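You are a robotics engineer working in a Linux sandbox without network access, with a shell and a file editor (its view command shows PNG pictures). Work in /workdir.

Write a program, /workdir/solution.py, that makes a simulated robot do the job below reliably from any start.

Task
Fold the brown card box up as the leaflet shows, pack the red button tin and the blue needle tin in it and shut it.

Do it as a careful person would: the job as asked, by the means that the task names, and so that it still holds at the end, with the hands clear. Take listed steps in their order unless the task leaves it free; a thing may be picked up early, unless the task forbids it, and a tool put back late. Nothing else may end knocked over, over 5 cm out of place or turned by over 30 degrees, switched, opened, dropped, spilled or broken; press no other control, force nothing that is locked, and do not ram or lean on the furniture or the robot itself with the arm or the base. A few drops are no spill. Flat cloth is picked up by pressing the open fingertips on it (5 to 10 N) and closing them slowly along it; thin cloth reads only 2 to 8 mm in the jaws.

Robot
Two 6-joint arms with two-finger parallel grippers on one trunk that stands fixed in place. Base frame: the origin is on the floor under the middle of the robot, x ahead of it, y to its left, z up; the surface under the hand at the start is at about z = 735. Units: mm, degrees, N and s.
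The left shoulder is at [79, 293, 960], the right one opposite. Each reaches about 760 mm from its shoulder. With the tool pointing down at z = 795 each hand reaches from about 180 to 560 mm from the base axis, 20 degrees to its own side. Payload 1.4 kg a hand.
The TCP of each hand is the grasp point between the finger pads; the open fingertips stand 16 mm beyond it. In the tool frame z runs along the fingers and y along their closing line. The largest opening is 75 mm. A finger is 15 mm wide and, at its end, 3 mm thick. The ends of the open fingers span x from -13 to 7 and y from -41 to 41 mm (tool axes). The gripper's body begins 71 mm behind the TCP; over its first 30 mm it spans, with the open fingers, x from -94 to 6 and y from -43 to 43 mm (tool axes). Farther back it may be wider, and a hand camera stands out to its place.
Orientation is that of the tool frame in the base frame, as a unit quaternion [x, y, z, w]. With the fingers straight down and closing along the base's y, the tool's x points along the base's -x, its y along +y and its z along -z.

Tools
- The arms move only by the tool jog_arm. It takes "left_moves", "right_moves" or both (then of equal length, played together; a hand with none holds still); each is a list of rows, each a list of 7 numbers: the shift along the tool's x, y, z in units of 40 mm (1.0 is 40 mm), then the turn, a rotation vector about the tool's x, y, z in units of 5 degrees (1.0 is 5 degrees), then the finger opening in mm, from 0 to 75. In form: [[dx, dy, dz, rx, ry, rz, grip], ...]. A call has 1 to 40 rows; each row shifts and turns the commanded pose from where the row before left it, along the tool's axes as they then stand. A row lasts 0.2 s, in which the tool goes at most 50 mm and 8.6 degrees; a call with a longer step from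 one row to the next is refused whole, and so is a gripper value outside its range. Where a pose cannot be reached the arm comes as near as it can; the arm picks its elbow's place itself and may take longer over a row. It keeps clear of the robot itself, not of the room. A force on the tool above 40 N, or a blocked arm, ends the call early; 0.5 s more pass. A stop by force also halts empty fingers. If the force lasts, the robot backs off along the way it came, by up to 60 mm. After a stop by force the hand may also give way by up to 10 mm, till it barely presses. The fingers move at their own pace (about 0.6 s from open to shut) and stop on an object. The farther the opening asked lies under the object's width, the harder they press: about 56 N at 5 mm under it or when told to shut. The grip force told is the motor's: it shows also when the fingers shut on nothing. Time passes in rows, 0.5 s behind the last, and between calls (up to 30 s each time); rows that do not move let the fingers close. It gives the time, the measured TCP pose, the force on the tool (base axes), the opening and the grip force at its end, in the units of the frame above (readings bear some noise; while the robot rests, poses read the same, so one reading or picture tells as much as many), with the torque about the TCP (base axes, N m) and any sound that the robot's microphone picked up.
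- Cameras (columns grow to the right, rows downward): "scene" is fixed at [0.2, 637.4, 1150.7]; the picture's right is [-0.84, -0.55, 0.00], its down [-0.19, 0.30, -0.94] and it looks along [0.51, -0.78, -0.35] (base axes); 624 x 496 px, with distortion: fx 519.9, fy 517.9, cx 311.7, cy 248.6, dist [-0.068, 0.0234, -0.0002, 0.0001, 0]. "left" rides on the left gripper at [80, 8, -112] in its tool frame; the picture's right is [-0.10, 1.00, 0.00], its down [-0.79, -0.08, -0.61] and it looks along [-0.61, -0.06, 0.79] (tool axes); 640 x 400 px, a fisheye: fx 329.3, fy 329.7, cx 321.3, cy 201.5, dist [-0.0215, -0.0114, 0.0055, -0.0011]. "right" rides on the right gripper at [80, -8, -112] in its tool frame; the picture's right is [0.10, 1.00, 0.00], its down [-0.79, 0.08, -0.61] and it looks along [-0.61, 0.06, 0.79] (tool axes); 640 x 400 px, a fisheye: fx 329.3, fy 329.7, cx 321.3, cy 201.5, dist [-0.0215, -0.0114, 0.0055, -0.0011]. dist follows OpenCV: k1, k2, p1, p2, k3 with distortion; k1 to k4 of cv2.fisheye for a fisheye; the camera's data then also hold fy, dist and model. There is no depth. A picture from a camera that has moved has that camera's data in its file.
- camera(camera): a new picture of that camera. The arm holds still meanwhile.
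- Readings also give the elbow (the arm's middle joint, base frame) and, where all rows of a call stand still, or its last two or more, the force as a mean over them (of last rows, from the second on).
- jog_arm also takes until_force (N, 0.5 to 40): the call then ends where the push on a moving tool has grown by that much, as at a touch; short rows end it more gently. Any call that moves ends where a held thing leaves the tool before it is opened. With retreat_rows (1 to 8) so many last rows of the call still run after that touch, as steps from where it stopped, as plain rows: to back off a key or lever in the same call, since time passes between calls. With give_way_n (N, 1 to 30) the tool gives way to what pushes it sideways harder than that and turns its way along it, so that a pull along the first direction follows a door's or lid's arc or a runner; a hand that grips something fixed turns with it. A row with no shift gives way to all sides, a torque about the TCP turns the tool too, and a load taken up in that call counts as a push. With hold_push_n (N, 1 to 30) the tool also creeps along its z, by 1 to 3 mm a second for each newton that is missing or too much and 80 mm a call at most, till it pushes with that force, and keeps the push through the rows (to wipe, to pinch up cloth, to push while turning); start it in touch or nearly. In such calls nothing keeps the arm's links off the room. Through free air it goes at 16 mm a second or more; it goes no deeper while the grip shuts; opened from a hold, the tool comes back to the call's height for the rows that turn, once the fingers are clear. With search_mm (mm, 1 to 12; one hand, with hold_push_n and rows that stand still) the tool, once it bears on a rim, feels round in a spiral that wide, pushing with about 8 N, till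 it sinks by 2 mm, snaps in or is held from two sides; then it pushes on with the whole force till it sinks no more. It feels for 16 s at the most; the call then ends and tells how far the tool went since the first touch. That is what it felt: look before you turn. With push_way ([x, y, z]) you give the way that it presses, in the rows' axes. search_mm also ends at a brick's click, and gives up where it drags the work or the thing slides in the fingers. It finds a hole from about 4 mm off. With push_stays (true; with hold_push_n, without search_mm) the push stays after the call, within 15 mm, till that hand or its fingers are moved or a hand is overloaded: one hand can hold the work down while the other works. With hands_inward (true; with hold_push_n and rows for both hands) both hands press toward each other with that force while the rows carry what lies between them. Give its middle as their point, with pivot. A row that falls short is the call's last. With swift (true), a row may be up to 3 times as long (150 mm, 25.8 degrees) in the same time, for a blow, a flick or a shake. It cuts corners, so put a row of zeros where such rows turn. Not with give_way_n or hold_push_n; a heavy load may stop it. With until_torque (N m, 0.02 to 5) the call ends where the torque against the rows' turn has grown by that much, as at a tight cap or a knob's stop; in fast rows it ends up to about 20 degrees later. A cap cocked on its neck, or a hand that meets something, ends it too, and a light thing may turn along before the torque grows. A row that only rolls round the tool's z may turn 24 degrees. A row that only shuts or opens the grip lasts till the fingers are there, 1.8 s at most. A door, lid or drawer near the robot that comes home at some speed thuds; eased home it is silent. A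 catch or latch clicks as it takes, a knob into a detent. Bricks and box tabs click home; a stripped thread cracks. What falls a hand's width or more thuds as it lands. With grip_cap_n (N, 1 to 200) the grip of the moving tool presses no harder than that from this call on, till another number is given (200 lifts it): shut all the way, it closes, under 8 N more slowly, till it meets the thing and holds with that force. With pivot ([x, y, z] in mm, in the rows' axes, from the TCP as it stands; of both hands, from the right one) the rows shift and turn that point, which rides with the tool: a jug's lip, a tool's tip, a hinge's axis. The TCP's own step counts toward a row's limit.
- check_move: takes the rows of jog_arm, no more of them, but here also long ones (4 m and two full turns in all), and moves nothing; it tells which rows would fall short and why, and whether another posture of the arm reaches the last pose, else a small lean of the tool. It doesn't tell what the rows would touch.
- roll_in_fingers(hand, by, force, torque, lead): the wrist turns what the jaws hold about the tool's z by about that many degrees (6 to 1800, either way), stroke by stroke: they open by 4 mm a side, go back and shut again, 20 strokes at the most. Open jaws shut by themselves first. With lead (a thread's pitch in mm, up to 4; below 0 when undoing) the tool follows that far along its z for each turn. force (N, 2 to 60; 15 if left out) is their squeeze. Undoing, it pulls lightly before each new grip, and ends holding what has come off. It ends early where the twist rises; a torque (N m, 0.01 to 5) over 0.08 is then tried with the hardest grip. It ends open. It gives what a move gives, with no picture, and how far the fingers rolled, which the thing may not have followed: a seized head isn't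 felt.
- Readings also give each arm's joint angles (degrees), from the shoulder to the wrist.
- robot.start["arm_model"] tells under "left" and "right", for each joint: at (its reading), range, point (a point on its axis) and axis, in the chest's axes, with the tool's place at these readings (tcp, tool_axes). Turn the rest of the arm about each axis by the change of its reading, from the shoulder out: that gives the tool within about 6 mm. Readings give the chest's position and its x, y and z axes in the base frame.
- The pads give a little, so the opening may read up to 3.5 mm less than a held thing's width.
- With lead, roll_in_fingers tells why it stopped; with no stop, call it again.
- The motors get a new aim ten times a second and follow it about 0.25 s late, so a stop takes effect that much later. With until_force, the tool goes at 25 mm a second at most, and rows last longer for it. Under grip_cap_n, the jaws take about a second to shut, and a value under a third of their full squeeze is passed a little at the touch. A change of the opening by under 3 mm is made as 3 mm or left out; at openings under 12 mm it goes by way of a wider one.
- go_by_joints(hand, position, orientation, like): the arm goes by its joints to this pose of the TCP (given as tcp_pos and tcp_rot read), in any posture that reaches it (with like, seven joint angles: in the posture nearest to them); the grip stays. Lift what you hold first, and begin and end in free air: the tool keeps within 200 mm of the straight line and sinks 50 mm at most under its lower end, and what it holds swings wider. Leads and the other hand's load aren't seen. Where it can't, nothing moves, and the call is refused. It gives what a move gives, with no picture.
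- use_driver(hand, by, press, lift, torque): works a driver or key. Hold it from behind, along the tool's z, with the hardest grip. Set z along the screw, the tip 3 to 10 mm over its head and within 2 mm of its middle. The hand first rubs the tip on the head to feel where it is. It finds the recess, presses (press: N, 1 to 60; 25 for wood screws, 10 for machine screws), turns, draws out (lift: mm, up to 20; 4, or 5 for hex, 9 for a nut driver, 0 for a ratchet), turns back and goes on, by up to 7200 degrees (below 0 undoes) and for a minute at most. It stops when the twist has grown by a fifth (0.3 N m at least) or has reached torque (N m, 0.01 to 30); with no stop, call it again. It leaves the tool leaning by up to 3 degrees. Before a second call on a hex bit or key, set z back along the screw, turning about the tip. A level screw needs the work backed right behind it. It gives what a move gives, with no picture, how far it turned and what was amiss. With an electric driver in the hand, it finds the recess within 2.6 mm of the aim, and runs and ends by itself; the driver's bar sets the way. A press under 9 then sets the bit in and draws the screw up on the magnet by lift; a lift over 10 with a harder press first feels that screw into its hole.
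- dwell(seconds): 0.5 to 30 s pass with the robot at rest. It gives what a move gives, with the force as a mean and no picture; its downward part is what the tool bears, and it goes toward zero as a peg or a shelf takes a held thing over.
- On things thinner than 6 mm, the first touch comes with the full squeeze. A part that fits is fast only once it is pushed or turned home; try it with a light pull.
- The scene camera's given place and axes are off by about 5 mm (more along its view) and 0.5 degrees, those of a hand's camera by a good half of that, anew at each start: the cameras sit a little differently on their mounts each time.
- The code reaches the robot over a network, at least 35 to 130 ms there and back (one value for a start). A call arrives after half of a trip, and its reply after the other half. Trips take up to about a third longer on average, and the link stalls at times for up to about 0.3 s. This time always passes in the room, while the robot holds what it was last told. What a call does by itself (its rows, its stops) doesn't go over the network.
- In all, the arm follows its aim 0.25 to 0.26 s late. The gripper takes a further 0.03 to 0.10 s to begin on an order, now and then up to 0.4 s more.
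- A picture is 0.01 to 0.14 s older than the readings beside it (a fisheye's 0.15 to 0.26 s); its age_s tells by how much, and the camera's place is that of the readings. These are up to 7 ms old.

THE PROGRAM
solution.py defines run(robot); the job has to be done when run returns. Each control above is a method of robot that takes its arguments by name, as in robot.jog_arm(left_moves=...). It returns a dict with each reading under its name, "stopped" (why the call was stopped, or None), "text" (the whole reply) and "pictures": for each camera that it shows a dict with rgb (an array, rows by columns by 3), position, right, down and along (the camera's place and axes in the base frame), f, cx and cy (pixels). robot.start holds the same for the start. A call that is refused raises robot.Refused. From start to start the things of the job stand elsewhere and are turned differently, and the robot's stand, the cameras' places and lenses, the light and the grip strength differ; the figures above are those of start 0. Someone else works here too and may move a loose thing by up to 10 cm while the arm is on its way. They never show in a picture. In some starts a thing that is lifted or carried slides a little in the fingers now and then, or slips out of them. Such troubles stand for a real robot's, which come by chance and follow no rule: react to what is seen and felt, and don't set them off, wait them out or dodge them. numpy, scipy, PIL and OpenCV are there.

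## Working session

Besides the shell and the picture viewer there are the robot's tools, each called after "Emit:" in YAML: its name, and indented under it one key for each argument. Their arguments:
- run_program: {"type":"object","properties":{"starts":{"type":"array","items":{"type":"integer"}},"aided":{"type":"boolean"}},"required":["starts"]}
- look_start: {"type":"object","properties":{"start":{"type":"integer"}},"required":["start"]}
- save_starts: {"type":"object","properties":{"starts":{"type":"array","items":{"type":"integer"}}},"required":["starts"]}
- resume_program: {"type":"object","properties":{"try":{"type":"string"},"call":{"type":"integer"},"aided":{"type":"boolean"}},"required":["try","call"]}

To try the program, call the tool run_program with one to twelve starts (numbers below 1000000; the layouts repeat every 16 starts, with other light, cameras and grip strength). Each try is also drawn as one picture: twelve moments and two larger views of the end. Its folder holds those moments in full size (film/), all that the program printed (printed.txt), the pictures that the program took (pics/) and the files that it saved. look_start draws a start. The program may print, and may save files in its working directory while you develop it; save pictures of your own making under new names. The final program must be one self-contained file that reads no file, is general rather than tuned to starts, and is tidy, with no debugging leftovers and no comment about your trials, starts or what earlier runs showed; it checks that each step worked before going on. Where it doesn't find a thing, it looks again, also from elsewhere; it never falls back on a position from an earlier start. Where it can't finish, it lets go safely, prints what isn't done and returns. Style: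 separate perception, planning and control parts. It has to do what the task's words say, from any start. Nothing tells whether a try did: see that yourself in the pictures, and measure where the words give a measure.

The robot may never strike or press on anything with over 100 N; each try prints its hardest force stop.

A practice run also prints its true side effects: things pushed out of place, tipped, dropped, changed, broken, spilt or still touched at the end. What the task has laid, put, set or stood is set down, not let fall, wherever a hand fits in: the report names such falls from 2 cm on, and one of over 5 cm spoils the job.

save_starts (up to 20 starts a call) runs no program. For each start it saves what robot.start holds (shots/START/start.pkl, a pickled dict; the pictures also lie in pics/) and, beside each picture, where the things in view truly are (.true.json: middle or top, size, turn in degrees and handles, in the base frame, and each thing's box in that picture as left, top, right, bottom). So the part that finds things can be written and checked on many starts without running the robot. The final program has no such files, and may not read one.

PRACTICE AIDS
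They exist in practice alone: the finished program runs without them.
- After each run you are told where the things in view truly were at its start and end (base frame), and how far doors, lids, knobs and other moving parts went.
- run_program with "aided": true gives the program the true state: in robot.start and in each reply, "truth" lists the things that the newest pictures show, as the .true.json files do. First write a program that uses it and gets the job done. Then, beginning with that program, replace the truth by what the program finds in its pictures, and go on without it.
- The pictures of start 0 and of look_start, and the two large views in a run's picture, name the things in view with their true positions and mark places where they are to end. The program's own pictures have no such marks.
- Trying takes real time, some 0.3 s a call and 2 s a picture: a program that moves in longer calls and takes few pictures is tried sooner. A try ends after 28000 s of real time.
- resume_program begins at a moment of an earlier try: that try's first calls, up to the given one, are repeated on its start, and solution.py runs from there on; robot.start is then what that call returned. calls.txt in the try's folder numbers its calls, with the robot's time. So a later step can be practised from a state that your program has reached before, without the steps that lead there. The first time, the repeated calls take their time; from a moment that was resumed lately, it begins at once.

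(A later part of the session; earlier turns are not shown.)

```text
truly, at the start (base frame, mm): brown card box middle [455.0, -79.0, 736.0], turned -103.0 degrees; red button tin middle [413.0, 127.0, 744.0], turned -103.0 degrees; brown card box inside top [456.0, -80.0, 738.0], turned -103.0 degrees; blue needle tin middle [439.0, -339.0, 744.0], turned -79.0 degrees; brown card box right front ear middle [331.0, -154.0, 736.0], turned to -0.0 degrees (shut 90.0, open 0.0); brown card box right side middle [431.0, -178.0, 736.0], turned to -0.0 degrees (shut 90.0, open 0.0); brown card box front wall middle [356.0, -56.0, 736.0], turned to -0.0 degrees (shut 90.0, open 0.0); brown card box wall top middle [329.0, -49.0, 736.0], turned to -0.0 degrees (shut 90.0, open 0.0); brown card box inner wall middle [302.0, -43.0, 736.0], turned to 0.0 degrees (shut 90.0, open 0.0); brown card box right back ear middle [529.0, -201.0, 736.0], turned to 0.0 degrees (shut 90.0, open 0.0); brown card box back wall middle [553.0, -103.0, 736.0], turned to -0.0 degrees (shut 90.0, open 0.0); brown card box left front ear middle [378.0, 43.0, 736.0], turned to -0.0 degrees (shut 90.0, open 0.0); small orange t-shirt middle [601.0, 468.0, 766.0], its own corners (two of the hem, then the upper outer ends) [[569.0, 457.0, 744.0], [595.0, 450.0, 736.0], [659.0, 382.0, 736.0], [574.0, 568.0, 737.0]], the middle of its top edge [645.0, 485.0, 737.0], 21% lying open; brown card box left side middle [478.0, 19.0, 736.0], turned to -0.0 degrees (shut 90.0, open 0.0); small folded t-shirt middle [408.0, 727.0, 766.0], turned -89.0 degrees; brown card box right lid wing middle [628.0, -214.0, 736.0], turned to 0.0 degrees (shut 90.0, open 0.0)
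truly, at the end (base frame, mm): brown card box middle [419.0, 46.0, 736.0], turned -160.0 degrees; brown card box wall top middle [393.0, 115.0, 786.0], turned to 88.4 degrees (shut 90.0, open 0.0); brown card box front wall middle [392.0, 118.0, 761.0], turned to 89.4 degrees (shut 90.0, open 0.0); brown card box inner wall middle [395.0, 112.0, 761.0], turned to 90.7 degrees (shut 90.0, open 0.0); brown card box lid flap middle [396.0, 107.0, 761.0], turned to 85.7 degrees (shut 90.0, open 0.0); brown card box lid middle [421.0, 40.0, 783.0], turned to 94.0 degrees (shut 90.0, open 0.0); brown card box right back ear middle [399.0, -39.0, 761.0], turned to 90.4 degrees (shut 90.0, open 0.0); brown card box right lid wing middle [353.0, 17.0, 765.0], turned to 89.6 degrees (shut 90.0, open 0.0); brown card box right side middle [347.0, 20.0, 761.0], turned to 90.2 degrees (shut 90.0, open 0.0); brown card box back wall middle [446.0, -26.0, 761.0], turned to 87.6 degrees (shut 90.0, open 0.0); brown card box left side middle [491.0, 73.0, 761.0], turned to 90.2 degrees (shut 90.0, open 0.0); small orange t-shirt middle [601.0, 468.0, 766.0], its own corners (two of the hem, then the upper outer ends) [[569.0, 457.0, 744.0], [595.0, 450.0, 736.0], [659.0, 382.0, 736.0], [574.0, 568.0, 737.0]], the middle of its top edge [645.0, 485.0, 737.0], 21% lying open
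truly, parts that move: brown card box right front ear turns from 90 (shut) to 0 (open) degrees: -0 at the start, -72.6 to 145.4 on the way, 89.6 at the end; brown card box right side turns from 90 (shut) to 0 (open) degrees: -0 at the start, -0 to 159 on the way, 90.2 at the end; brown card box front wall turns from 90 (shut) to 0 (open) degrees: -0 at the start, -0 to 90.6 on the way, 89.4 at the end; brown card box wall top turns from 90 (shut) to 0 (open) degrees: -0 at the start, -0 to 97.3 on the way, 88.4 at the end; brown card box inner wall turns from 90 (shut) to 0 (open) degrees: 0 at the start, 0 to 110.7 on the way, 90.7 at the end; brown card box right back ear turns from 90 (shut) to 0 (open) degrees: 0 at the start, -72.6 to 157.2 on the way, 90.4 at the end; brown card box back wall turns from 90 (shut) to 0 (open) degrees: -0 at the start, -0.6 to 90.6 on the way, 87.6 at the end; brown card box left front ear turns from 90 (shut) to 0 (open) degrees: -0 at the start, -69.2 to 144.7 on the way, 89.6 at the end
The box is folded up, packed and shut.

start 53: the program ran to its end; ended at 978 s after 604 calls; force stops 0; side effects: none; picture: runs/074_start53/film.png
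truly, at the start (base frame, mm): brown card box middle [351.0, -72.0, 736.0], turned -87.0 degrees; red button tin middle [330.0, 204.0, 744.0], turned -74.0 degrees; brown card box inside top [352.0, -71.0, 738.0], turned -87.0 degrees; blue needle tin middle [306.0, -283.0, 744.0], turned -101.0 degrees; brown card box left side middle [344.0, 29.0, 736.0], turned to -0.0 degrees (shut 90.0, open 0.0); brown card box right side middle [357.0, -173.0, 736.0], turned to -0.0 degrees (shut 90.0, open 0.0); brown card box left front ear middle [242.0, 23.0, 736.0], turned to -0.0 degrees (shut 90.0, open 0.0); brown card box right back ear middle [457.0, -166.0, 736.0], turned to 0.0 degrees (shut 90.0, open 0.0); brown card box left back ear middle [445.0, 35.0, 736.0], turned to 0.0 degrees (shut 90.0, open 0.0); brown card box right front ear middle [254.0, -179.0, 736.0], turned to -0.0 degrees (shut 90.0, open 0.0); brown card box front wall middle [249.0, -78.0, 736.0], turned to -0.0 degrees (shut 90.0, open 0.0); brown card box wall top middle [222.0, -79.0, 736.0], turned to -0.0 degrees (shut 90.0, open 0.0); brown card box back wall middle [452.0, -65.0, 736.0], turned to -0.0 degrees (shut 90.0, open 0.0); brown card box right lid wing middle [556.0, -150.0, 736.0], turned to 0.0 degrees (shut 90.0, open 0.0); brown card box inner wall middle [194.0, -81.0, 736.0], turned to 0.0 degrees (shut 90.0, open 0.0); brown card box left lid wing middle [545.0, 31.0, 736.0], turned to 0.0 degrees (shut 90.0, open 0.0)
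truly, at the end (base frame, mm): brown card box middle [412.0, 52.0, 736.0], turned -159.0 degrees; brown card box inside top [412.0, 51.0, 738.0], turned -159.0 degrees; brown card box wall top middle [385.0, 121.0, 786.0], turned to 88.0 degrees (shut 90.0, open 0.0); brown card box front wall middle [384.0, 124.0, 761.0], turned to 89.4 degrees (shut 90.0, open 0.0); brown card box inner wall middle [387.0, 117.0, 762.0], turned to 91.1 degrees (shut 90.0, open 0.0); brown card box lid flap middle [388.0, 113.0, 759.0], turned to 84.6 degrees (shut 90.0, open 0.0); brown card box right back ear middle [393.0, -34.0, 761.0], turned to 89.4 degrees (shut 90.0, open 0.0); brown card box lid middle [414.0, 46.0, 782.0], turned to 95.0 degrees (shut 90.0, open 0.0); brown card box back wall middle [440.0, -20.0, 761.0], turned to 87.6 degrees (shut 90.0, open 0.0); brown card box right lid wing middle [346.0, 22.0, 763.0], turned to 89.3 degrees (shut 90.0, open 0.0); brown card box right side middle [340.0, 25.0, 761.0], turned to 90.0 degrees (shut 90.0, open 0.0); brown card box left side middle [483.0, 80.0, 761.0], turned to 90.6 degrees (shut 90.0, open 0.0); small orange t-shirt middle [501.0, 518.0, 766.0], its own corners (two of the hem, then the upper outer ends) [[469.0, 507.0, 744.0], [495.0, 500.0, 736.0], [559.0, 432.0, 736.0], [474.0, 618.0, 737.0]], the middle of its top edge [545.0, 535.0, 737.0], 21% lying open; card box leaflet middle [789.0, -79.0, 868.0], turned -92.0 degrees
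truly, parts that move: brown card box left side turns from 90 (shut) to 0 (open) degrees: -0 at the start, -0 to 159.6 on the way, 90.6 at the end; brown card box right side turns from 90 (shut) to 0 (open) degrees: -0 at the start, -0 to 160.7 on the way, 90 at the end; brown card box left front ear turns from 90 (shut) to 0 (open) degrees: -0 at the start, -74.4 to 145.9 on the way, 89.6 at the end; brown card box right back ear turns from 90 (shut) to 0 (open) degrees: 0 at the start, -78 to 157.3 on the way, 89.4 at the end; brown card box left back ear turns from 90 (shut) to 0 (open) degrees: 0 at the start, -74.4 to 163.4 on the way, 89.5 at the end; brown card box right front ear turns from 90 (shut) to 0 (open) degrees: -0 at the start, -78 to 145.1 on the way, 89.6 at the end; brown card box front wall turns from 90 (shut) to 0 (open) degrees: -0 at the start, -0 to 90.6 on the way, 89.4 at the end; brown card box wall top turns from 90 (shut) to 0 (open) degrees: -0 at the start, -1.1 to 97.2 on the way, 88 at the end
The box is folded up, packed and shut.

start 54: the program ran to its end; ended at 1014 s after 632 calls; force stops 0; side effects: none; picture: runs/074_start54/film.png
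truly, at the start (base frame, mm): brown card box middle [367.0, 34.0, 736.0], turned -86.0 degrees; red button tin middle [380.0, 276.0, 744.0], turned -96.0 degrees; brown card box inside top [369.0, 34.0, 738.0], turned -86.0 degrees; blue needle tin middle [378.0, -196.0, 744.0], turned -66.0 degrees; brown card box right front ear middle [272.0, -74.0, 736.0], turned to -0.0 degrees (shut 90.0, open 0.0); brown card box right side middle [375.0, -67.0, 736.0], turned to -0.0 degrees (shut 90.0, open 0.0); brown card box left front ear middle [258.0, 127.0, 736.0], turned to -0.0 degrees (shut 90.0, open 0.0); brown card box front wall middle [266.0, 27.0, 736.0], turned to -0.0 degrees (shut 90.0, open 0.0); brown card box left side middle [360.0, 135.0, 736.0], turned to -0.0 degrees (shut 90.0, open 0.0); brown card box wall top middle [238.0, 25.0, 736.0], turned to -0.0 degrees (shut 90.0, open 0.0); brown card box inner wall middle [211.0, 23.0, 736.0], turned to 0.0 degrees (shut 90.0, open 0.0); brown card box right back ear middle [475.0, -59.0, 736.0], turned to 0.0 degrees (shut 90.0, open 0.0); brown card box left back ear middle [460.0, 142.0, 736.0], turned to 0.0 degrees (shut 90.0, open 0.0); brown card box back wall middle [468.0, 41.0, 736.0], turned to -0.0 degrees (shut 90.0, open 0.0); brown card box right lid wing middle [574.0, -42.0, 736.0], turned to 0.0 degrees (shut 90.0, open 0.0); brown card box lid middle [564.0, 48.0, 736.0], turned to 0.0 degrees (shut 90.0, open 0.0)
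truly, at the end (base frame, mm): brown card box middle [417.0, 43.0, 736.0], turned -160.0 degrees; brown card box wall top middle [392.0, 112.0, 786.0], turned to 88.2 degrees (shut 90.0, open 0.0); brown card box front wall middle [391.0, 115.0, 761.0], turned to 89.4 degrees (shut 90.0, open 0.0); brown card box inner wall middle [393.0, 108.0, 762.0], turned to 91.0 degrees (shut 90.0, open 0.0); brown card box lid flap middle [395.0, 104.0, 761.0], turned to 85.5 degrees (shut 90.0, open 0.0); brown card box right back ear middle [397.0, -43.0, 761.0], turned to 89.5 degrees (shut 90.0, open 0.0); brown card box lid middle [420.0, 36.0, 783.0], turned to 94.2 degrees (shut 90.0, open 0.0); brown card box right lid wing middle [351.0, 14.0, 764.0], turned to 89.0 degrees (shut 90.0, open 0.0); brown card box right side middle [346.0, 16.0, 761.0], turned to 90.1 degrees (shut 90.0, open 0.0); brown card box back wall middle [444.0, -30.0, 761.0], turned to 87.5 degrees (shut 90.0, open 0.0); brown card box left side middle [489.0, 69.0, 761.0], turned to 90.3 degrees (shut 90.0, open 0.0)
truly, parts that move: brown card box right front ear turns from 90 (shut) to 0 (open) degrees: -0 at the start, -76.2 to 145.1 on the way, 89.6 at the end; brown card box right side turns from 90 (shut) to 0 (open) degrees: -0 at the start, -0 to 160.1 on the way, 90.1 at the end; brown card box left front ear turns from 90 (shut) to 0 (open) degrees: -0 at the start, -77.7 to 146.3 on the way, 89.6 at the end; brown card box front wall turns from 90 (shut) to 0 (open) degrees: -0 at the start, -0 to 90.6 on the way, 89.4 at the end; brown card box left side turns from 90 (shut) to 0 (open) degrees: -0 at the start, -0 to 160.6 on the way, 90.3 at the end; brown card box wall top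 turns from 90 (shut) to 0 (open) degrees: -0 at the start, -1.6 to 89.9 on the way, 88.2 at the end; brown card box inner wall turns from 90 (shut) to 0 (open) degrees: 0 at the start, -1.1 to 108.3 on the way, 91 at the end; brown card box right back ear turns from 90 (shut) to 0 (open) degrees: 0 at the start, -76.2 to 157.2 on the way, 89.5 at the end
The box is folded up, packed and shut.

start 55: the program ran to its end; ended at 1011 s after 630 calls; force stops 0; side effects: none; picture: runs/074_start55/film.png
truly, at the start (base frame, mm): brown card box middle [444.0, -2.0, 736.0], turned -59.0 degrees; red button tin middle [414.0, 222.0, 744.0], turned -79.0 degrees; brown card box inside top [446.0, -1.0, 738.0], turned -59.0 degrees; blue needle tin middle [429.0, -236.0, 744.0], turned -95.0 degrees; brown card box left side middle [391.0, 84.0, 736.0], turned to -0.0 degrees (shut 90.0, open 0.0); brown card box left front ear middle [304.0, 31.0, 736.0], turned to -0.0 degrees (shut 90.0, open 0.0); brown card box left back ear middle [477.0, 137.0, 736.0], turned to 0.0 degrees (shut 90.0, open 0.0); brown card box front wall middle [358.0, -55.0, 736.0], turned to -0.0 degrees (shut 90.0, open 0.0); brown card box wall top middle [334.0, -69.0, 736.0], turned to -0.0 degrees (shut 90.0, open 0.0); brown card box inner wall middle [310.0, -84.0, 736.0], turned to 0.0 degrees (shut 90.0, open 0.0); brown card box back wall middle [530.0, 51.0, 736.0], turned to -0.0 degrees (shut 90.0, open 0.0); brown card box left lid wing middle [568.0, 180.0, 736.0], turned to 0.0 degrees (shut 90.0, open 0.0); brown card box right side middle [497.0, -88.0, 736.0], turned to -0.0 degrees (shut 90.0, open 0.0); brown card box right front ear middle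 [409.0, -142.0, 736.0], turned to -0.0 degrees (shut 90.0, open 0.0); brown card box lid middle [612.0, 101.0, 736.0], turned to 0.0 degrees (shut 90.0, open 0.0); brown card box right back ear middle [583.0, -35.0, 736.0], turned to 0.0 degrees (shut 90.0, open 0.0)
truly, at the end (base frame, mm): brown card box middle [414.0, 38.0, 736.0], turned -161.0 degrees; brown card box wall top middle [390.0, 108.0, 785.0], turned to 91.0 degrees (shut 90.0, open 0.0); brown card box front wall middle [389.0, 111.0, 761.0], turned to 89.5 degrees (shut 90.0, open 0.0); brown card box lid flap middle [393.0, 100.0, 764.0], turned to 85.3 degrees (shut 90.0, open 0.0); brown card box inner wall middle [391.0, 105.0, 761.0], turned to 89.5 degrees (shut 90.0, open 0.0); brown card box lid middle [416.0, 32.0, 785.0], turned to 93.0 degrees (shut 90.0, open 0.0); brown card box right back ear middle [392.0, -47.0, 761.0], turned to 89.6 degrees (shut 90.0, open 0.0); brown card box right lid wing middle [347.0, 11.0, 766.0], turned to 88.7 degrees (shut 90.0, open 0.0); brown card box right side middle [342.0, 13.0, 761.0], turned to 90.1 degrees (shut 90.0, open 0.0); brown card box back wall middle [439.0, -35.0, 761.0], turned to 87.5 degrees (shut 90.0, open 0.0); brown card box left side middle [486.0, 63.0, 761.0], turned to 90.3 degrees (shut 90.0, open 0.0); brown card box left back ear middle [484.0, -15.0, 761.0], turned to 89.4 degrees (shut 90.0, open 0.0)
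truly, parts that move: brown card box left side turns from 90 (shut) to 0 (open) degrees: -0 at the start, -0 to 161.1 on the way, 90.3 at the end; brown card box left front ear turns from 90 (shut) to 0 (open) degrees: -0 at the start, -78.9 to 144.9 on the way, 89.6 at the end; brown card box left back ear turns from 90 (shut) to 0 (open) degrees: 0 at the start, -78.9 to 166.4 on the way, 89.4 at the end; brown card box front wall turns from 90 (shut) to 0 (open) degrees: -0 at the start, -0 to 90.6 on the way, 89.5 at the end; brown card box wall top turns from 90 (shut) to 0 (open) degrees: -0 at the start, -1.5 to 95.4 on the way, 91 at the end; brown card box inner wall turns from 90 (shut) to 0 (open) degrees: 0 at the start, -1.1 to 110.4 on the way, 89.5 at the end; brown card box back wall turns from 90 (shut) to 0 (open) degrees: -0 at the start, -0.5 to 90.7 on the way, 87.5 at the end; brown card box left lid wing turns from 90 (shut) to 0 (open) degrees: 0 at the start, 0 to 164.7 on the way, 97 at the end
The box is folded up, packed and shut.

start 56: the program ran to its end; ended at 1018 s after 626 calls; force stops 0; side effects: none; picture: runs/074_start56/film.png
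truly, at the start (base frame, mm): brown card box middle [396.0, -109.0, 736.0], turned -110.0 degrees; red button tin middle [364.0, 161.0, 744.0], turned -72.0 degrees; brown card box inside top [397.0, -110.0, 738.0], turned -110.0 degrees; blue needle tin middle [358.0, -352.0, 744.0], turned -121.0 degrees; brown card box left front ear middle [334.0, 21.0, 736.0], turned to -0.0 degrees (shut 90.0, open 0.0); brown card box inner wall middle [248.0, -56.0, 736.0], turned to 0.0 degrees (shut 90.0, open 0.0); brown card box wall top middle [274.0, -65.0, 736.0], turned to -0.0 degrees (shut 90.0, open 0.0); brown card box front wall middle [300.0, -75.0, 736.0], turned to -0.0 degrees (shut 90.0, open 0.0); brown card box left side middle [430.0, -14.0, 736.0], turned to -0.0 degrees (shut 90.0, open 0.0); brown card box right front ear middle [265.0, -169.0, 736.0], turned to -0.0 degrees (shut 90.0, open 0.0); brown card box right side middle [361.0, -204.0, 736.0], turned to -0.0 degrees (shut 90.0, open 0.0); brown card box right back ear middle [456.0, -238.0, 736.0], turned to 0.0 degrees (shut 90.0, open 0.0); brown card box left back ear middle [525.0, -49.0, 736.0], turned to 0.0 degrees (shut 90.0, open 0.0); brown card box back wall middle [491.0, -144.0, 736.0], turned to -0.0 degrees (shut 90.0, open 0.0); brown card box right lid wing middle [553.0, -263.0, 736.0], turned to 0.0 degrees (shut 90.0, open 0.0); brown card box lid middle [581.0, -176.0, 736.0], turned to 0.0 degrees (shut 90.0, open 0.0)
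truly, at the end (base frame, mm): brown card box middle [419.0, 36.0, 736.0], turned -161.0 degrees; brown card box wall top middle [395.0, 106.0, 786.0], turned to 87.8 degrees (shut 90.0, open 0.0); brown card box front wall middle [394.0, 109.0, 761.0], turned to 89.4 degrees (shut 90.0, open 0.0); brown card box inner wall middle [396.0, 102.0, 762.0], turned to 91.4 degrees (shut 90.0, open 0.0); brown card box lid flap middle [398.0, 98.0, 761.0], turned to 85.5 degrees (shut 90.0, open 0.0); brown card box right back ear middle [396.0, -49.0, 761.0], turned to 89.9 degrees (shut 90.0, open 0.0); brown card box lid middle [421.0, 29.0, 783.0], turned to 94.2 degrees (shut 90.0, open 0.0); brown card box back wall middle [443.0, -38.0, 761.0], turned to 87.6 degrees (shut 90.0, open 0.0); brown card box right lid wing middle [352.0, 8.0, 764.0], turned to 89.1 degrees (shut 90.0, open 0.0); brown card box right side middle [346.0, 11.0, 761.0], turned to 90.1 degrees (shut 90.0, open 0.0); brown card box left side middle [491.0, 60.0, 761.0], turned to 90.1 degrees (shut 90.0, open 0.0); small orange t-shirt middle [551.0, 468.0, 766.0], its own corners (two of the hem, then the upper outer ends) [[519.0, 457.0, 744.0], [545.0, 450.0, 736.0], [609.0, 382.0, 736.0], [524.0, 568.0, 737.0]], the middle of its top edge [595.0, 485.0, 737.0], 21% lying open
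truly, parts that move: brown card box left front ear turns from 90 (shut) to 0 (open) degrees: -0 at the start, -69.9 to 146.3 on the way, 89.6 at the end; brown card box inner wall turns from 90 (shut) to 0 (open) degrees: 0 at the start, -1.3 to 108.2 on the way, 91.4 at the end; brown card box wall top turns from 90 (shut) to 0 (open) degrees: -0 at the start, -0.6 to 96.6 on the way, 87.8 at the end; brown card box front wall turns from 90 (shut) to 0 (open) degrees: -0 at the start, -0 to 90.6 on the way, 89.4 at the end; brown card box left side turns from 90 (shut) to 0 (open) degrees: -0 at the start, -0 to 158.2 on the way, 90.1 at the end; brown card box right front ear turns from 90 (shut) to 0 (open) degrees: -0 at the start, -77.3 to 147.8 on the way, 89.6 at the end; brown card box right side turns from 90 (shut) to 0 (open) degrees: -0 at the start, -0 to 160.5 on the way, 90.1 at the end; brown card box right back ear turns from 90 (shut) to 0 (open) degrees: 0 at the start, -77.2 to 159.3 on the way, 89.9 at the end
The box is folded up, packed and shut.

start 57: the program ran to its end; ended at 984 s after 605 calls; force stops 0; side effects: none; picture: runs/074_start57/film.png
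truly, at the start (base frame, mm): brown card box middle [343.0, -89.0, 736.0], turned -82.0 degrees; red button tin middle [312.0, 124.0, 744.0], turned -109.0 degrees; brown card box inside top [344.0, -89.0, 738.0], turned -82.0 degrees; blue needle tin middle [298.0, -319.0, 744.0], turned -74.0 degrees; brown card box right side middle [356.0, -189.0, 736.0], turned to -0.0 degrees (shut 90.0, open 0.0); brown card box left side middle [329.0, 11.0, 736.0], turned to -0.0 degrees (shut 90.0, open 0.0); brown card box right front ear middle [255.0, -203.0, 736.0], turned to -0.0 degrees (shut 90.0, open 0.0); brown card box left back ear middle [428.0, 25.0, 736.0], turned to 0.0 degrees (shut 90.0, open 0.0); brown card box left front ear middle [227.0, -3.0, 736.0], turned to -0.0 degrees (shut 90.0, open 0.0); brown card box right back ear middle [456.0, -175.0, 736.0], turned to 0.0 degrees (shut 90.0, open 0.0); brown card box front wall middle [242.0, -103.0, 736.0], turned to -0.0 degrees (shut 90.0, open 0.0); brown card box wall top middle [215.0, -107.0, 736.0], turned to -0.0 degrees (shut 90.0, open 0.0); brown card box inner wall middle [187.0, -110.0, 736.0], turned to 0.0 degrees (shut 90.0, open 0.0); brown card box back wall middle [443.0, -75.0, 736.0], turned to -0.0 degrees (shut 90.0, open 0.0); brown card box left lid wing middle [529.0, 28.0, 736.0], turned to 0.0 degrees (shut 90.0, open 0.0); brown card box right lid wing middle [554.0, -151.0, 736.0], turned to 0.0 degrees (shut 90.0, open 0.0)
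truly, at the end (base frame, mm): brown card box middle [407.0, 51.0, 736.0], turned -156.0 degrees; brown card box wall top middle [377.0, 118.0, 786.0], turned to 88.0 degrees (shut 90.0, open 0.0); brown card box front wall middle [376.0, 121.0, 761.0], turned to 89.4 degrees (shut 90.0, open 0.0); brown card box inner wall middle [379.0, 115.0, 762.0], turned to 91.2 degrees (shut 90.0, open 0.0); brown card box lid flap middle [380.0, 111.0, 762.0], turned to 86.0 degrees (shut 90.0, open 0.0); brown card box lid middle [410.0, 45.0, 784.0], turned to 93.7 degrees (shut 90.0, open 0.0); brown card box right back ear middle [392.0, -36.0, 761.0], turned to 89.8 degrees (shut 90.0, open 0.0); brown card box right lid wing middle [343.0, 18.0, 765.0], turned to 90.2 degrees (shut 90.0, open 0.0); brown card box back wall middle [439.0, -20.0, 761.0], turned to 87.5 degrees (shut 90.0, open 0.0); brown card box right side middle [337.0, 20.0, 761.0], turned to 90.3 degrees (shut 90.0, open 0.0); brown card box left side middle [477.0, 82.0, 761.0], turned to 90.2 degrees (shut 90.0, open 0.0); small orange t-shirt middle [501.0, 468.0, 766.0], its own corners (two of the hem, then the upper outer ends) [[469.0, 457.0, 744.0], [495.0, 450.0, 736.0], [559.0, 382.0, 736.0], [474.0, 568.0, 737.0]], the middle of its top edge [545.0, 485.0, 737.0], 21% lying open; card box leaflet middle [768.0, -95.0, 868.0], turned -96.0 degrees
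truly, parts that move: brown card box right side turns from 90 (shut) to 0 (open) degrees: -0 at the start, -0 to 160.6 on the way, 90.3 at the end; brown card box left side turns from 90 (shut) to 0 (open) degrees: -0 at the start, -0 to 159.9 on the way, 90.2 at the end; brown card box right front ear turns from 90 (shut) to 0 (open) degrees: -0 at the start, -77.6 to 146.8 on the way, 89.6 at the end; brown card box left back ear turns from 90 (shut) to 0 (open) degrees: 0 at the start, -75.4 to 165.8 on the way, 89.5 at the end; brown card box left front ear turns from 90 (shut) to 0 (open) degrees: -0 at the start, -75.5 to 147.1 on the way, 89.6 at the end; brown card box right back ear turns from 90 (shut) to 0 (open) degrees: 0 at the start, -77.6 to 159.9 on the way, 89.8 at the end; brown card box front wall turns from 90 (shut) to 0 (open) degrees: -0 at the start, -0 to 90.6 on the way, 89.4 at the end; brown card box wall top turns from 90 (shut) to 0 (open) degrees: -0 at the start, -1.2 to 97.3 on the way, 88 at the end
The box is folded up, packed and shut.

start 58: the program ran to its end; ended at 1178 s after 688 calls; force stops 1, the hardest at 40 N; side effects: none; picture: runs/074_start58/film.png
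truly, at the start (base frame, mm): brown card box middle [426.0, 3.0, 736.0], turned -116.0 degrees; red button tin middle [418.0, 220.0, 744.0], turned -57.0 degrees; brown card box inside top [428.0, 2.0, 738.0], turned -116.0 degrees; blue needle tin middle [421.0, -219.0, 744.0], turned -66.0 degrees; brown card box right side middle [382.0, -88.0, 736.0], turned to -0.0 degrees (shut 90.0, open 0.0); brown card box right back ear middle [473.0, -132.0, 736.0], turned to 0.0 degrees (shut 90.0, open 0.0); brown card box right front ear middle [290.0, -44.0, 736.0], turned to -0.0 degrees (shut 90.0, open 0.0); brown card box back wall middle [517.0, -41.0, 736.0], turned to -0.0 degrees (shut 90.0, open 0.0); brown card box right lid wing middle [567.0, -166.0, 736.0], turned to 0.0 degrees (shut 90.0, open 0.0); brown card box front wall middle [335.0, 47.0, 736.0], turned to -0.0 degrees (shut 90.0, open 0.0); brown card box wall top middle [310.0, 59.0, 736.0], turned to -0.0 degrees (shut 90.0, open 0.0); brown card box inner wall middle [285.0, 71.0, 736.0], turned to 0.0 degrees (shut 90.0, open 0.0); brown card box lid middle [604.0, -82.0, 736.0], turned to 0.0 degrees (shut 90.0, open 0.0); brown card box left side middle [470.0, 94.0, 736.0], turned to -0.0 degrees (shut 90.0, open 0.0); brown card box left back ear middle [561.0, 50.0, 736.0], turned to 0.0 degrees (shut 90.0, open 0.0); brown card box left front ear middle [377.0, 138.0, 736.0], turned to -0.0 degrees (shut 90.0, open 0.0)
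truly, at the end (base frame, mm): brown card box middle [415.0, 49.0, 736.0], turned -158.0 degrees; brown card box wall top middle [388.0, 117.0, 786.0], turned to 88.2 degrees (shut 90.0, open 0.0); brown card box lid flap middle [391.0, 110.0, 766.0], turned to 87.1 degrees (shut 90.0, open 0.0); brown card box front wall middle [387.0, 120.0, 761.0], turned to 89.4 degrees (shut 90.0, open 0.0); brown card box inner wall middle [389.0, 114.0, 762.0], turned to 90.9 degrees (shut 90.0, open 0.0); brown card box lid middle [418.0, 42.0, 785.0], turned to 92.6 degrees (shut 90.0, open 0.0); brown card box right back ear middle [397.0, -37.0, 761.0], turned to 89.5 degrees (shut 90.0, open 0.0); brown card box right lid wing middle [350.0, 18.0, 767.0], turned to 89.7 degrees (shut 90.0, open 0.0); brown card box back wall middle [444.0, -23.0, 761.0], turned to 87.4 degrees (shut 90.0, open 0.0); brown card box right side middle [344.0, 20.0, 761.0], turned to 89.5 degrees (shut 90.0, open 0.0); brown card box left side middle [486.0, 77.0, 761.0], turned to 90.4 degrees (shut 90.0, open 0.0)
truly, parts that move: brown card box right side turns from 90 (shut) to 0 (open) degrees: -0 at the start, -0 to 160.4 on the way, 89.5 at the end; brown card box right back ear turns from 90 (shut) to 0 (open) degrees: 0 at the start, -77 to 156.4 on the way, 89.5 at the end; brown card box right front ear turns from 90 (shut) to 0 (open) degrees: -0 at the start, -77 to 147.3 on the way, 89.6 at the end; brown card box back wall turns from 90 (shut) to 0 (open) degrees: -0 at the start, -0.5 to 90.6 on the way, 87.4 at the end; brown card box right lid wing turns from 90 (shut) to 0 (open) degrees: 0 at the start, 0 to 168.5 on the way, 89.7 at the end; brown card box front wall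 turns from 90 (shut) to 0 (open) degrees: -0 at the start, -0 to 90.5 on the way, 89.4 at the end; brown card box wall top turns from 90 (shut) to 0 (open) degrees: -0 at the start, -0 to 90 on the way, 88.2 at the end; brown card box inner wall turns from 90 (shut) to 0 (open) degrees: 0 at the start, -1.4 to 101.6 on the way, 90.9 at the end
folding up the right side: a move fell short (stopped in row 4 (left hand): the force on the tool passed its limit at 40 N (the readings are from after the stop); the commanded pose is now the measured one)
The box is folded up, packed and shut.

start 59: the program ran to its end; ended at 1047 s after 640 calls; force stops 0; side effects: none; picture: runs/074_start59/film.png
truly, at the start (base frame, mm): brown card box middle [392.0, -56.0, 736.0], turned -57.0 degrees; red button tin middle [370.0, 209.0, 744.0], turned -119.0 degrees; brown card box inside top [393.0, -55.0, 738.0], turned -57.0 degrees; blue needle tin middle [372.0, -290.0, 744.0], turned -107.0 degrees; brown card box right front ear middle [360.0, -196.0, 736.0], turned to -0.0 degrees (shut 90.0, open 0.0); brown card box inner wall middle [260.0, -141.0, 736.0], turned to 0.0 degrees (shut 90.0, open 0.0); brown card box wall top middle [283.0, -126.0, 736.0], turned to -0.0 degrees (shut 90.0, open 0.0); brown card box front wall middle [307.0, -111.0, 736.0], turned to -0.0 degrees (shut 90.0, open 0.0); brown card box right side middle [447.0, -141.0, 736.0], turned to -0.0 degrees (shut 90.0, open 0.0); brown card box left front ear middle [251.0, -26.0, 736.0], turned to -0.0 degrees (shut 90.0, open 0.0); small orange t-shirt middle [551.0, 518.0, 766.0], its own corners (two of the hem, then the upper outer ends) [[519.0, 507.0, 744.0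], [545.0, 500.0, 736.0], [609.0, 432.0, 736.0], [524.0, 618.0, 737.0]], the middle of its top edge [595.0, 535.0, 737.0], 21% lying open; brown card box right back ear middle [531.0, -86.0, 736.0], turned to 0.0 degrees (shut 90.0, open 0.0); brown card box left side middle [337.0, 29.0, 736.0], turned to -0.0 degrees (shut 90.0, open 0.0); brown card box back wall middle [477.0, -1.0, 736.0], turned to -0.0 degrees (shut 90.0, open 0.0); small folded t-shirt middle [358.0, 777.0, 766.0], turned -89.0 degrees; brown card box left back ear middle [422.0, 83.0, 736.0], turned to 0.0 degrees (shut 90.0, open 0.0)
truly, at the end (base frame, mm): brown card box middle [410.0, 50.0, 736.0], turned -160.0 degrees; brown card box wall top middle [385.0, 119.0, 786.0], turned to 88.1 degrees (shut 90.0, open 0.0); brown card box lid flap middle [388.0, 111.0, 766.0], turned to 87.1 degrees (shut 90.0, open 0.0); brown card box front wall middle [384.0, 122.0, 761.0], turned to 89.4 degrees (shut 90.0, open 0.0); brown card box inner wall middle [386.0, 116.0, 762.0], turned to 91.1 degrees (shut 90.0, open 0.0); brown card box lid middle [412.0, 43.0, 786.0], turned to 92.5 degrees (shut 90.0, open 0.0); brown card box right back ear middle [389.0, -36.0, 761.0], turned to 89.5 degrees (shut 90.0, open 0.0); brown card box right lid wing middle [344.0, 22.0, 767.0], turned to 89.4 degrees (shut 90.0, open 0.0); brown card box back wall middle [436.0, -23.0, 761.0], turned to 87.4 degrees (shut 90.0, open 0.0); brown card box right side middle [338.0, 24.0, 761.0], turned to 90.0 degrees (shut 90.0, open 0.0); brown card box left side middle [482.0, 76.0, 761.0], turned to 90.0 degrees (shut 90.0, open 0.0); small orange t-shirt middle [551.0, 518.0, 766.0], its own corners (two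 of the hem, then the upper outer ends) [[519.0, 507.0, 744.0], [545.0, 500.0, 736.0], [609.0, 432.0, 736.0], [524.0, 618.0, 737.0]], the middle of its top edge [595.0, 535.0, 737.0], 21% lying open
truly, parts that move: brown card box right front ear turns from 90 (shut) to 0 (open) degrees: -0 at the start, -69.7 to 148.2 on the way, 89.6 at the end; brown card box inner wall turns from 90 (shut) to 0 (open) degrees: 0 at the start, -1.1 to 103.2 on the way, 91.1 at the end; brown card box wall top turns from 90 (shut) to 0 (open) degrees: -0 at the start, -1.4 to 88.2 on the way, 88.1 at the end; brown card box front wall turns from 90 (shut) to 0 (open) degrees: -0 at the start, -0 to 90.5 on the way, 89.4 at the end; brown card box right side turns from 90 (shut) to 0 (open) degrees: -0 at the start, -0 to 158.1 on the way, 90 at the end; brown card box left front ear turns from 90 (shut) to 0 (open) degrees: -0 at the start, -76 to 145.3 on the way, 89.6 at the end; brown card box right back ear turns from 90 (shut) to 0 (open) degrees: 0 at the start, -69.6 to 160.3 on the way, 89.5 at the end; brown card box left side turns from 90 (shut) to 0 (open) degrees: -0 at the start, -0 to 160.1 on the way, 90 at the end
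putting the red tin aside: the red tin is not in the jaws
The box is folded up, packed and shut.
```

```bash
cd /workdir; ls; ls runs | tail -15; diff -q solution.py runs/074_start50/solution.py; wc -l solution.py dev/*.py
```

```text
dev
dev_047
dev_059
dev_061
dev_062
dev_066
dev_068
dev_074
dev_old
ed.py
f.sh
fin.sh
mk.sh
o.sh
out.sh
pics
runs
shots
solution.py
start0
tools_geo.py
v
069_start46
070_start47
071_start47
072_start47
073_start47
074_start50
074_start51
074_start52
074_start53
074_start54
074_start55
074_start56
074_start57
074_start58
074_start59
  2206 solution.py
   171 dev/a_geom.py
     1 dev/all.py
   149 dev/b_box.py
    32 dev/base0.py
   304 dev/c_see.py
    28 dev/clear.py
   202 dev/d_cal.py
    29 dev/dbg.py
    33 dev/dry.py
   535 dev/e_plan.py
    75 dev/exp.py
   196 dev/f_ctl.py
     4 dev/fake.py
    17 dev/fitv.py
   627 dev/g_job.py
   110 dev/h_dev.py
    13 dev/mont.py
    24 dev/off.py
    10 dev/ov.py
    56 dev/pre.py
    34 dev/rect0.py
    19 dev/rig0.py
    21 dev/t1.py
    19 dev/t10.py
    17 dev/t11.py
    15 dev/t12.py
    16 dev/t13.py
    10 dev/t14.py
    14 dev/t15.py
     9 dev/t16.py
    18 dev/t2.py
    22 dev/t3.py
    24 dev/t4.py
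    12 dev/t5.py
    19 dev/t6.py
    14 dev/t7.py
    11 dev/t8.py
    16 dev/t9.py
    10 dev/t_kin.py
    13 dev/tins.py
    22 dev/z_run.py
  5177 total
```

```bash
cd /workdir; ls runs/074_start51 runs/074_start51/film; ls runs/074_start51/pics | wc -l; cat runs/074_start51/printed.txt | uniq -c | head -40
```

```text
runs/074_start51:
calls.txt
film
film.png
pics
printed.txt
solution.py

runs/074_start51/film:
00_0s.png
01_68s.png
02_176s.png
03_325s.png
04_513s.png
05_668s.png
06_923s.png
07_1134s.png
08_1271s.png
09_1489s.png
10_1840s.png
11_2142s.png
640
      1 putting the blue tin aside: the blue tin is not where it was
     29 putting the blue tin aside: a move fell short (out of reach)
      1 The box is not packed and shut. Not done: folding up the back wall, and all that comes after it.
```

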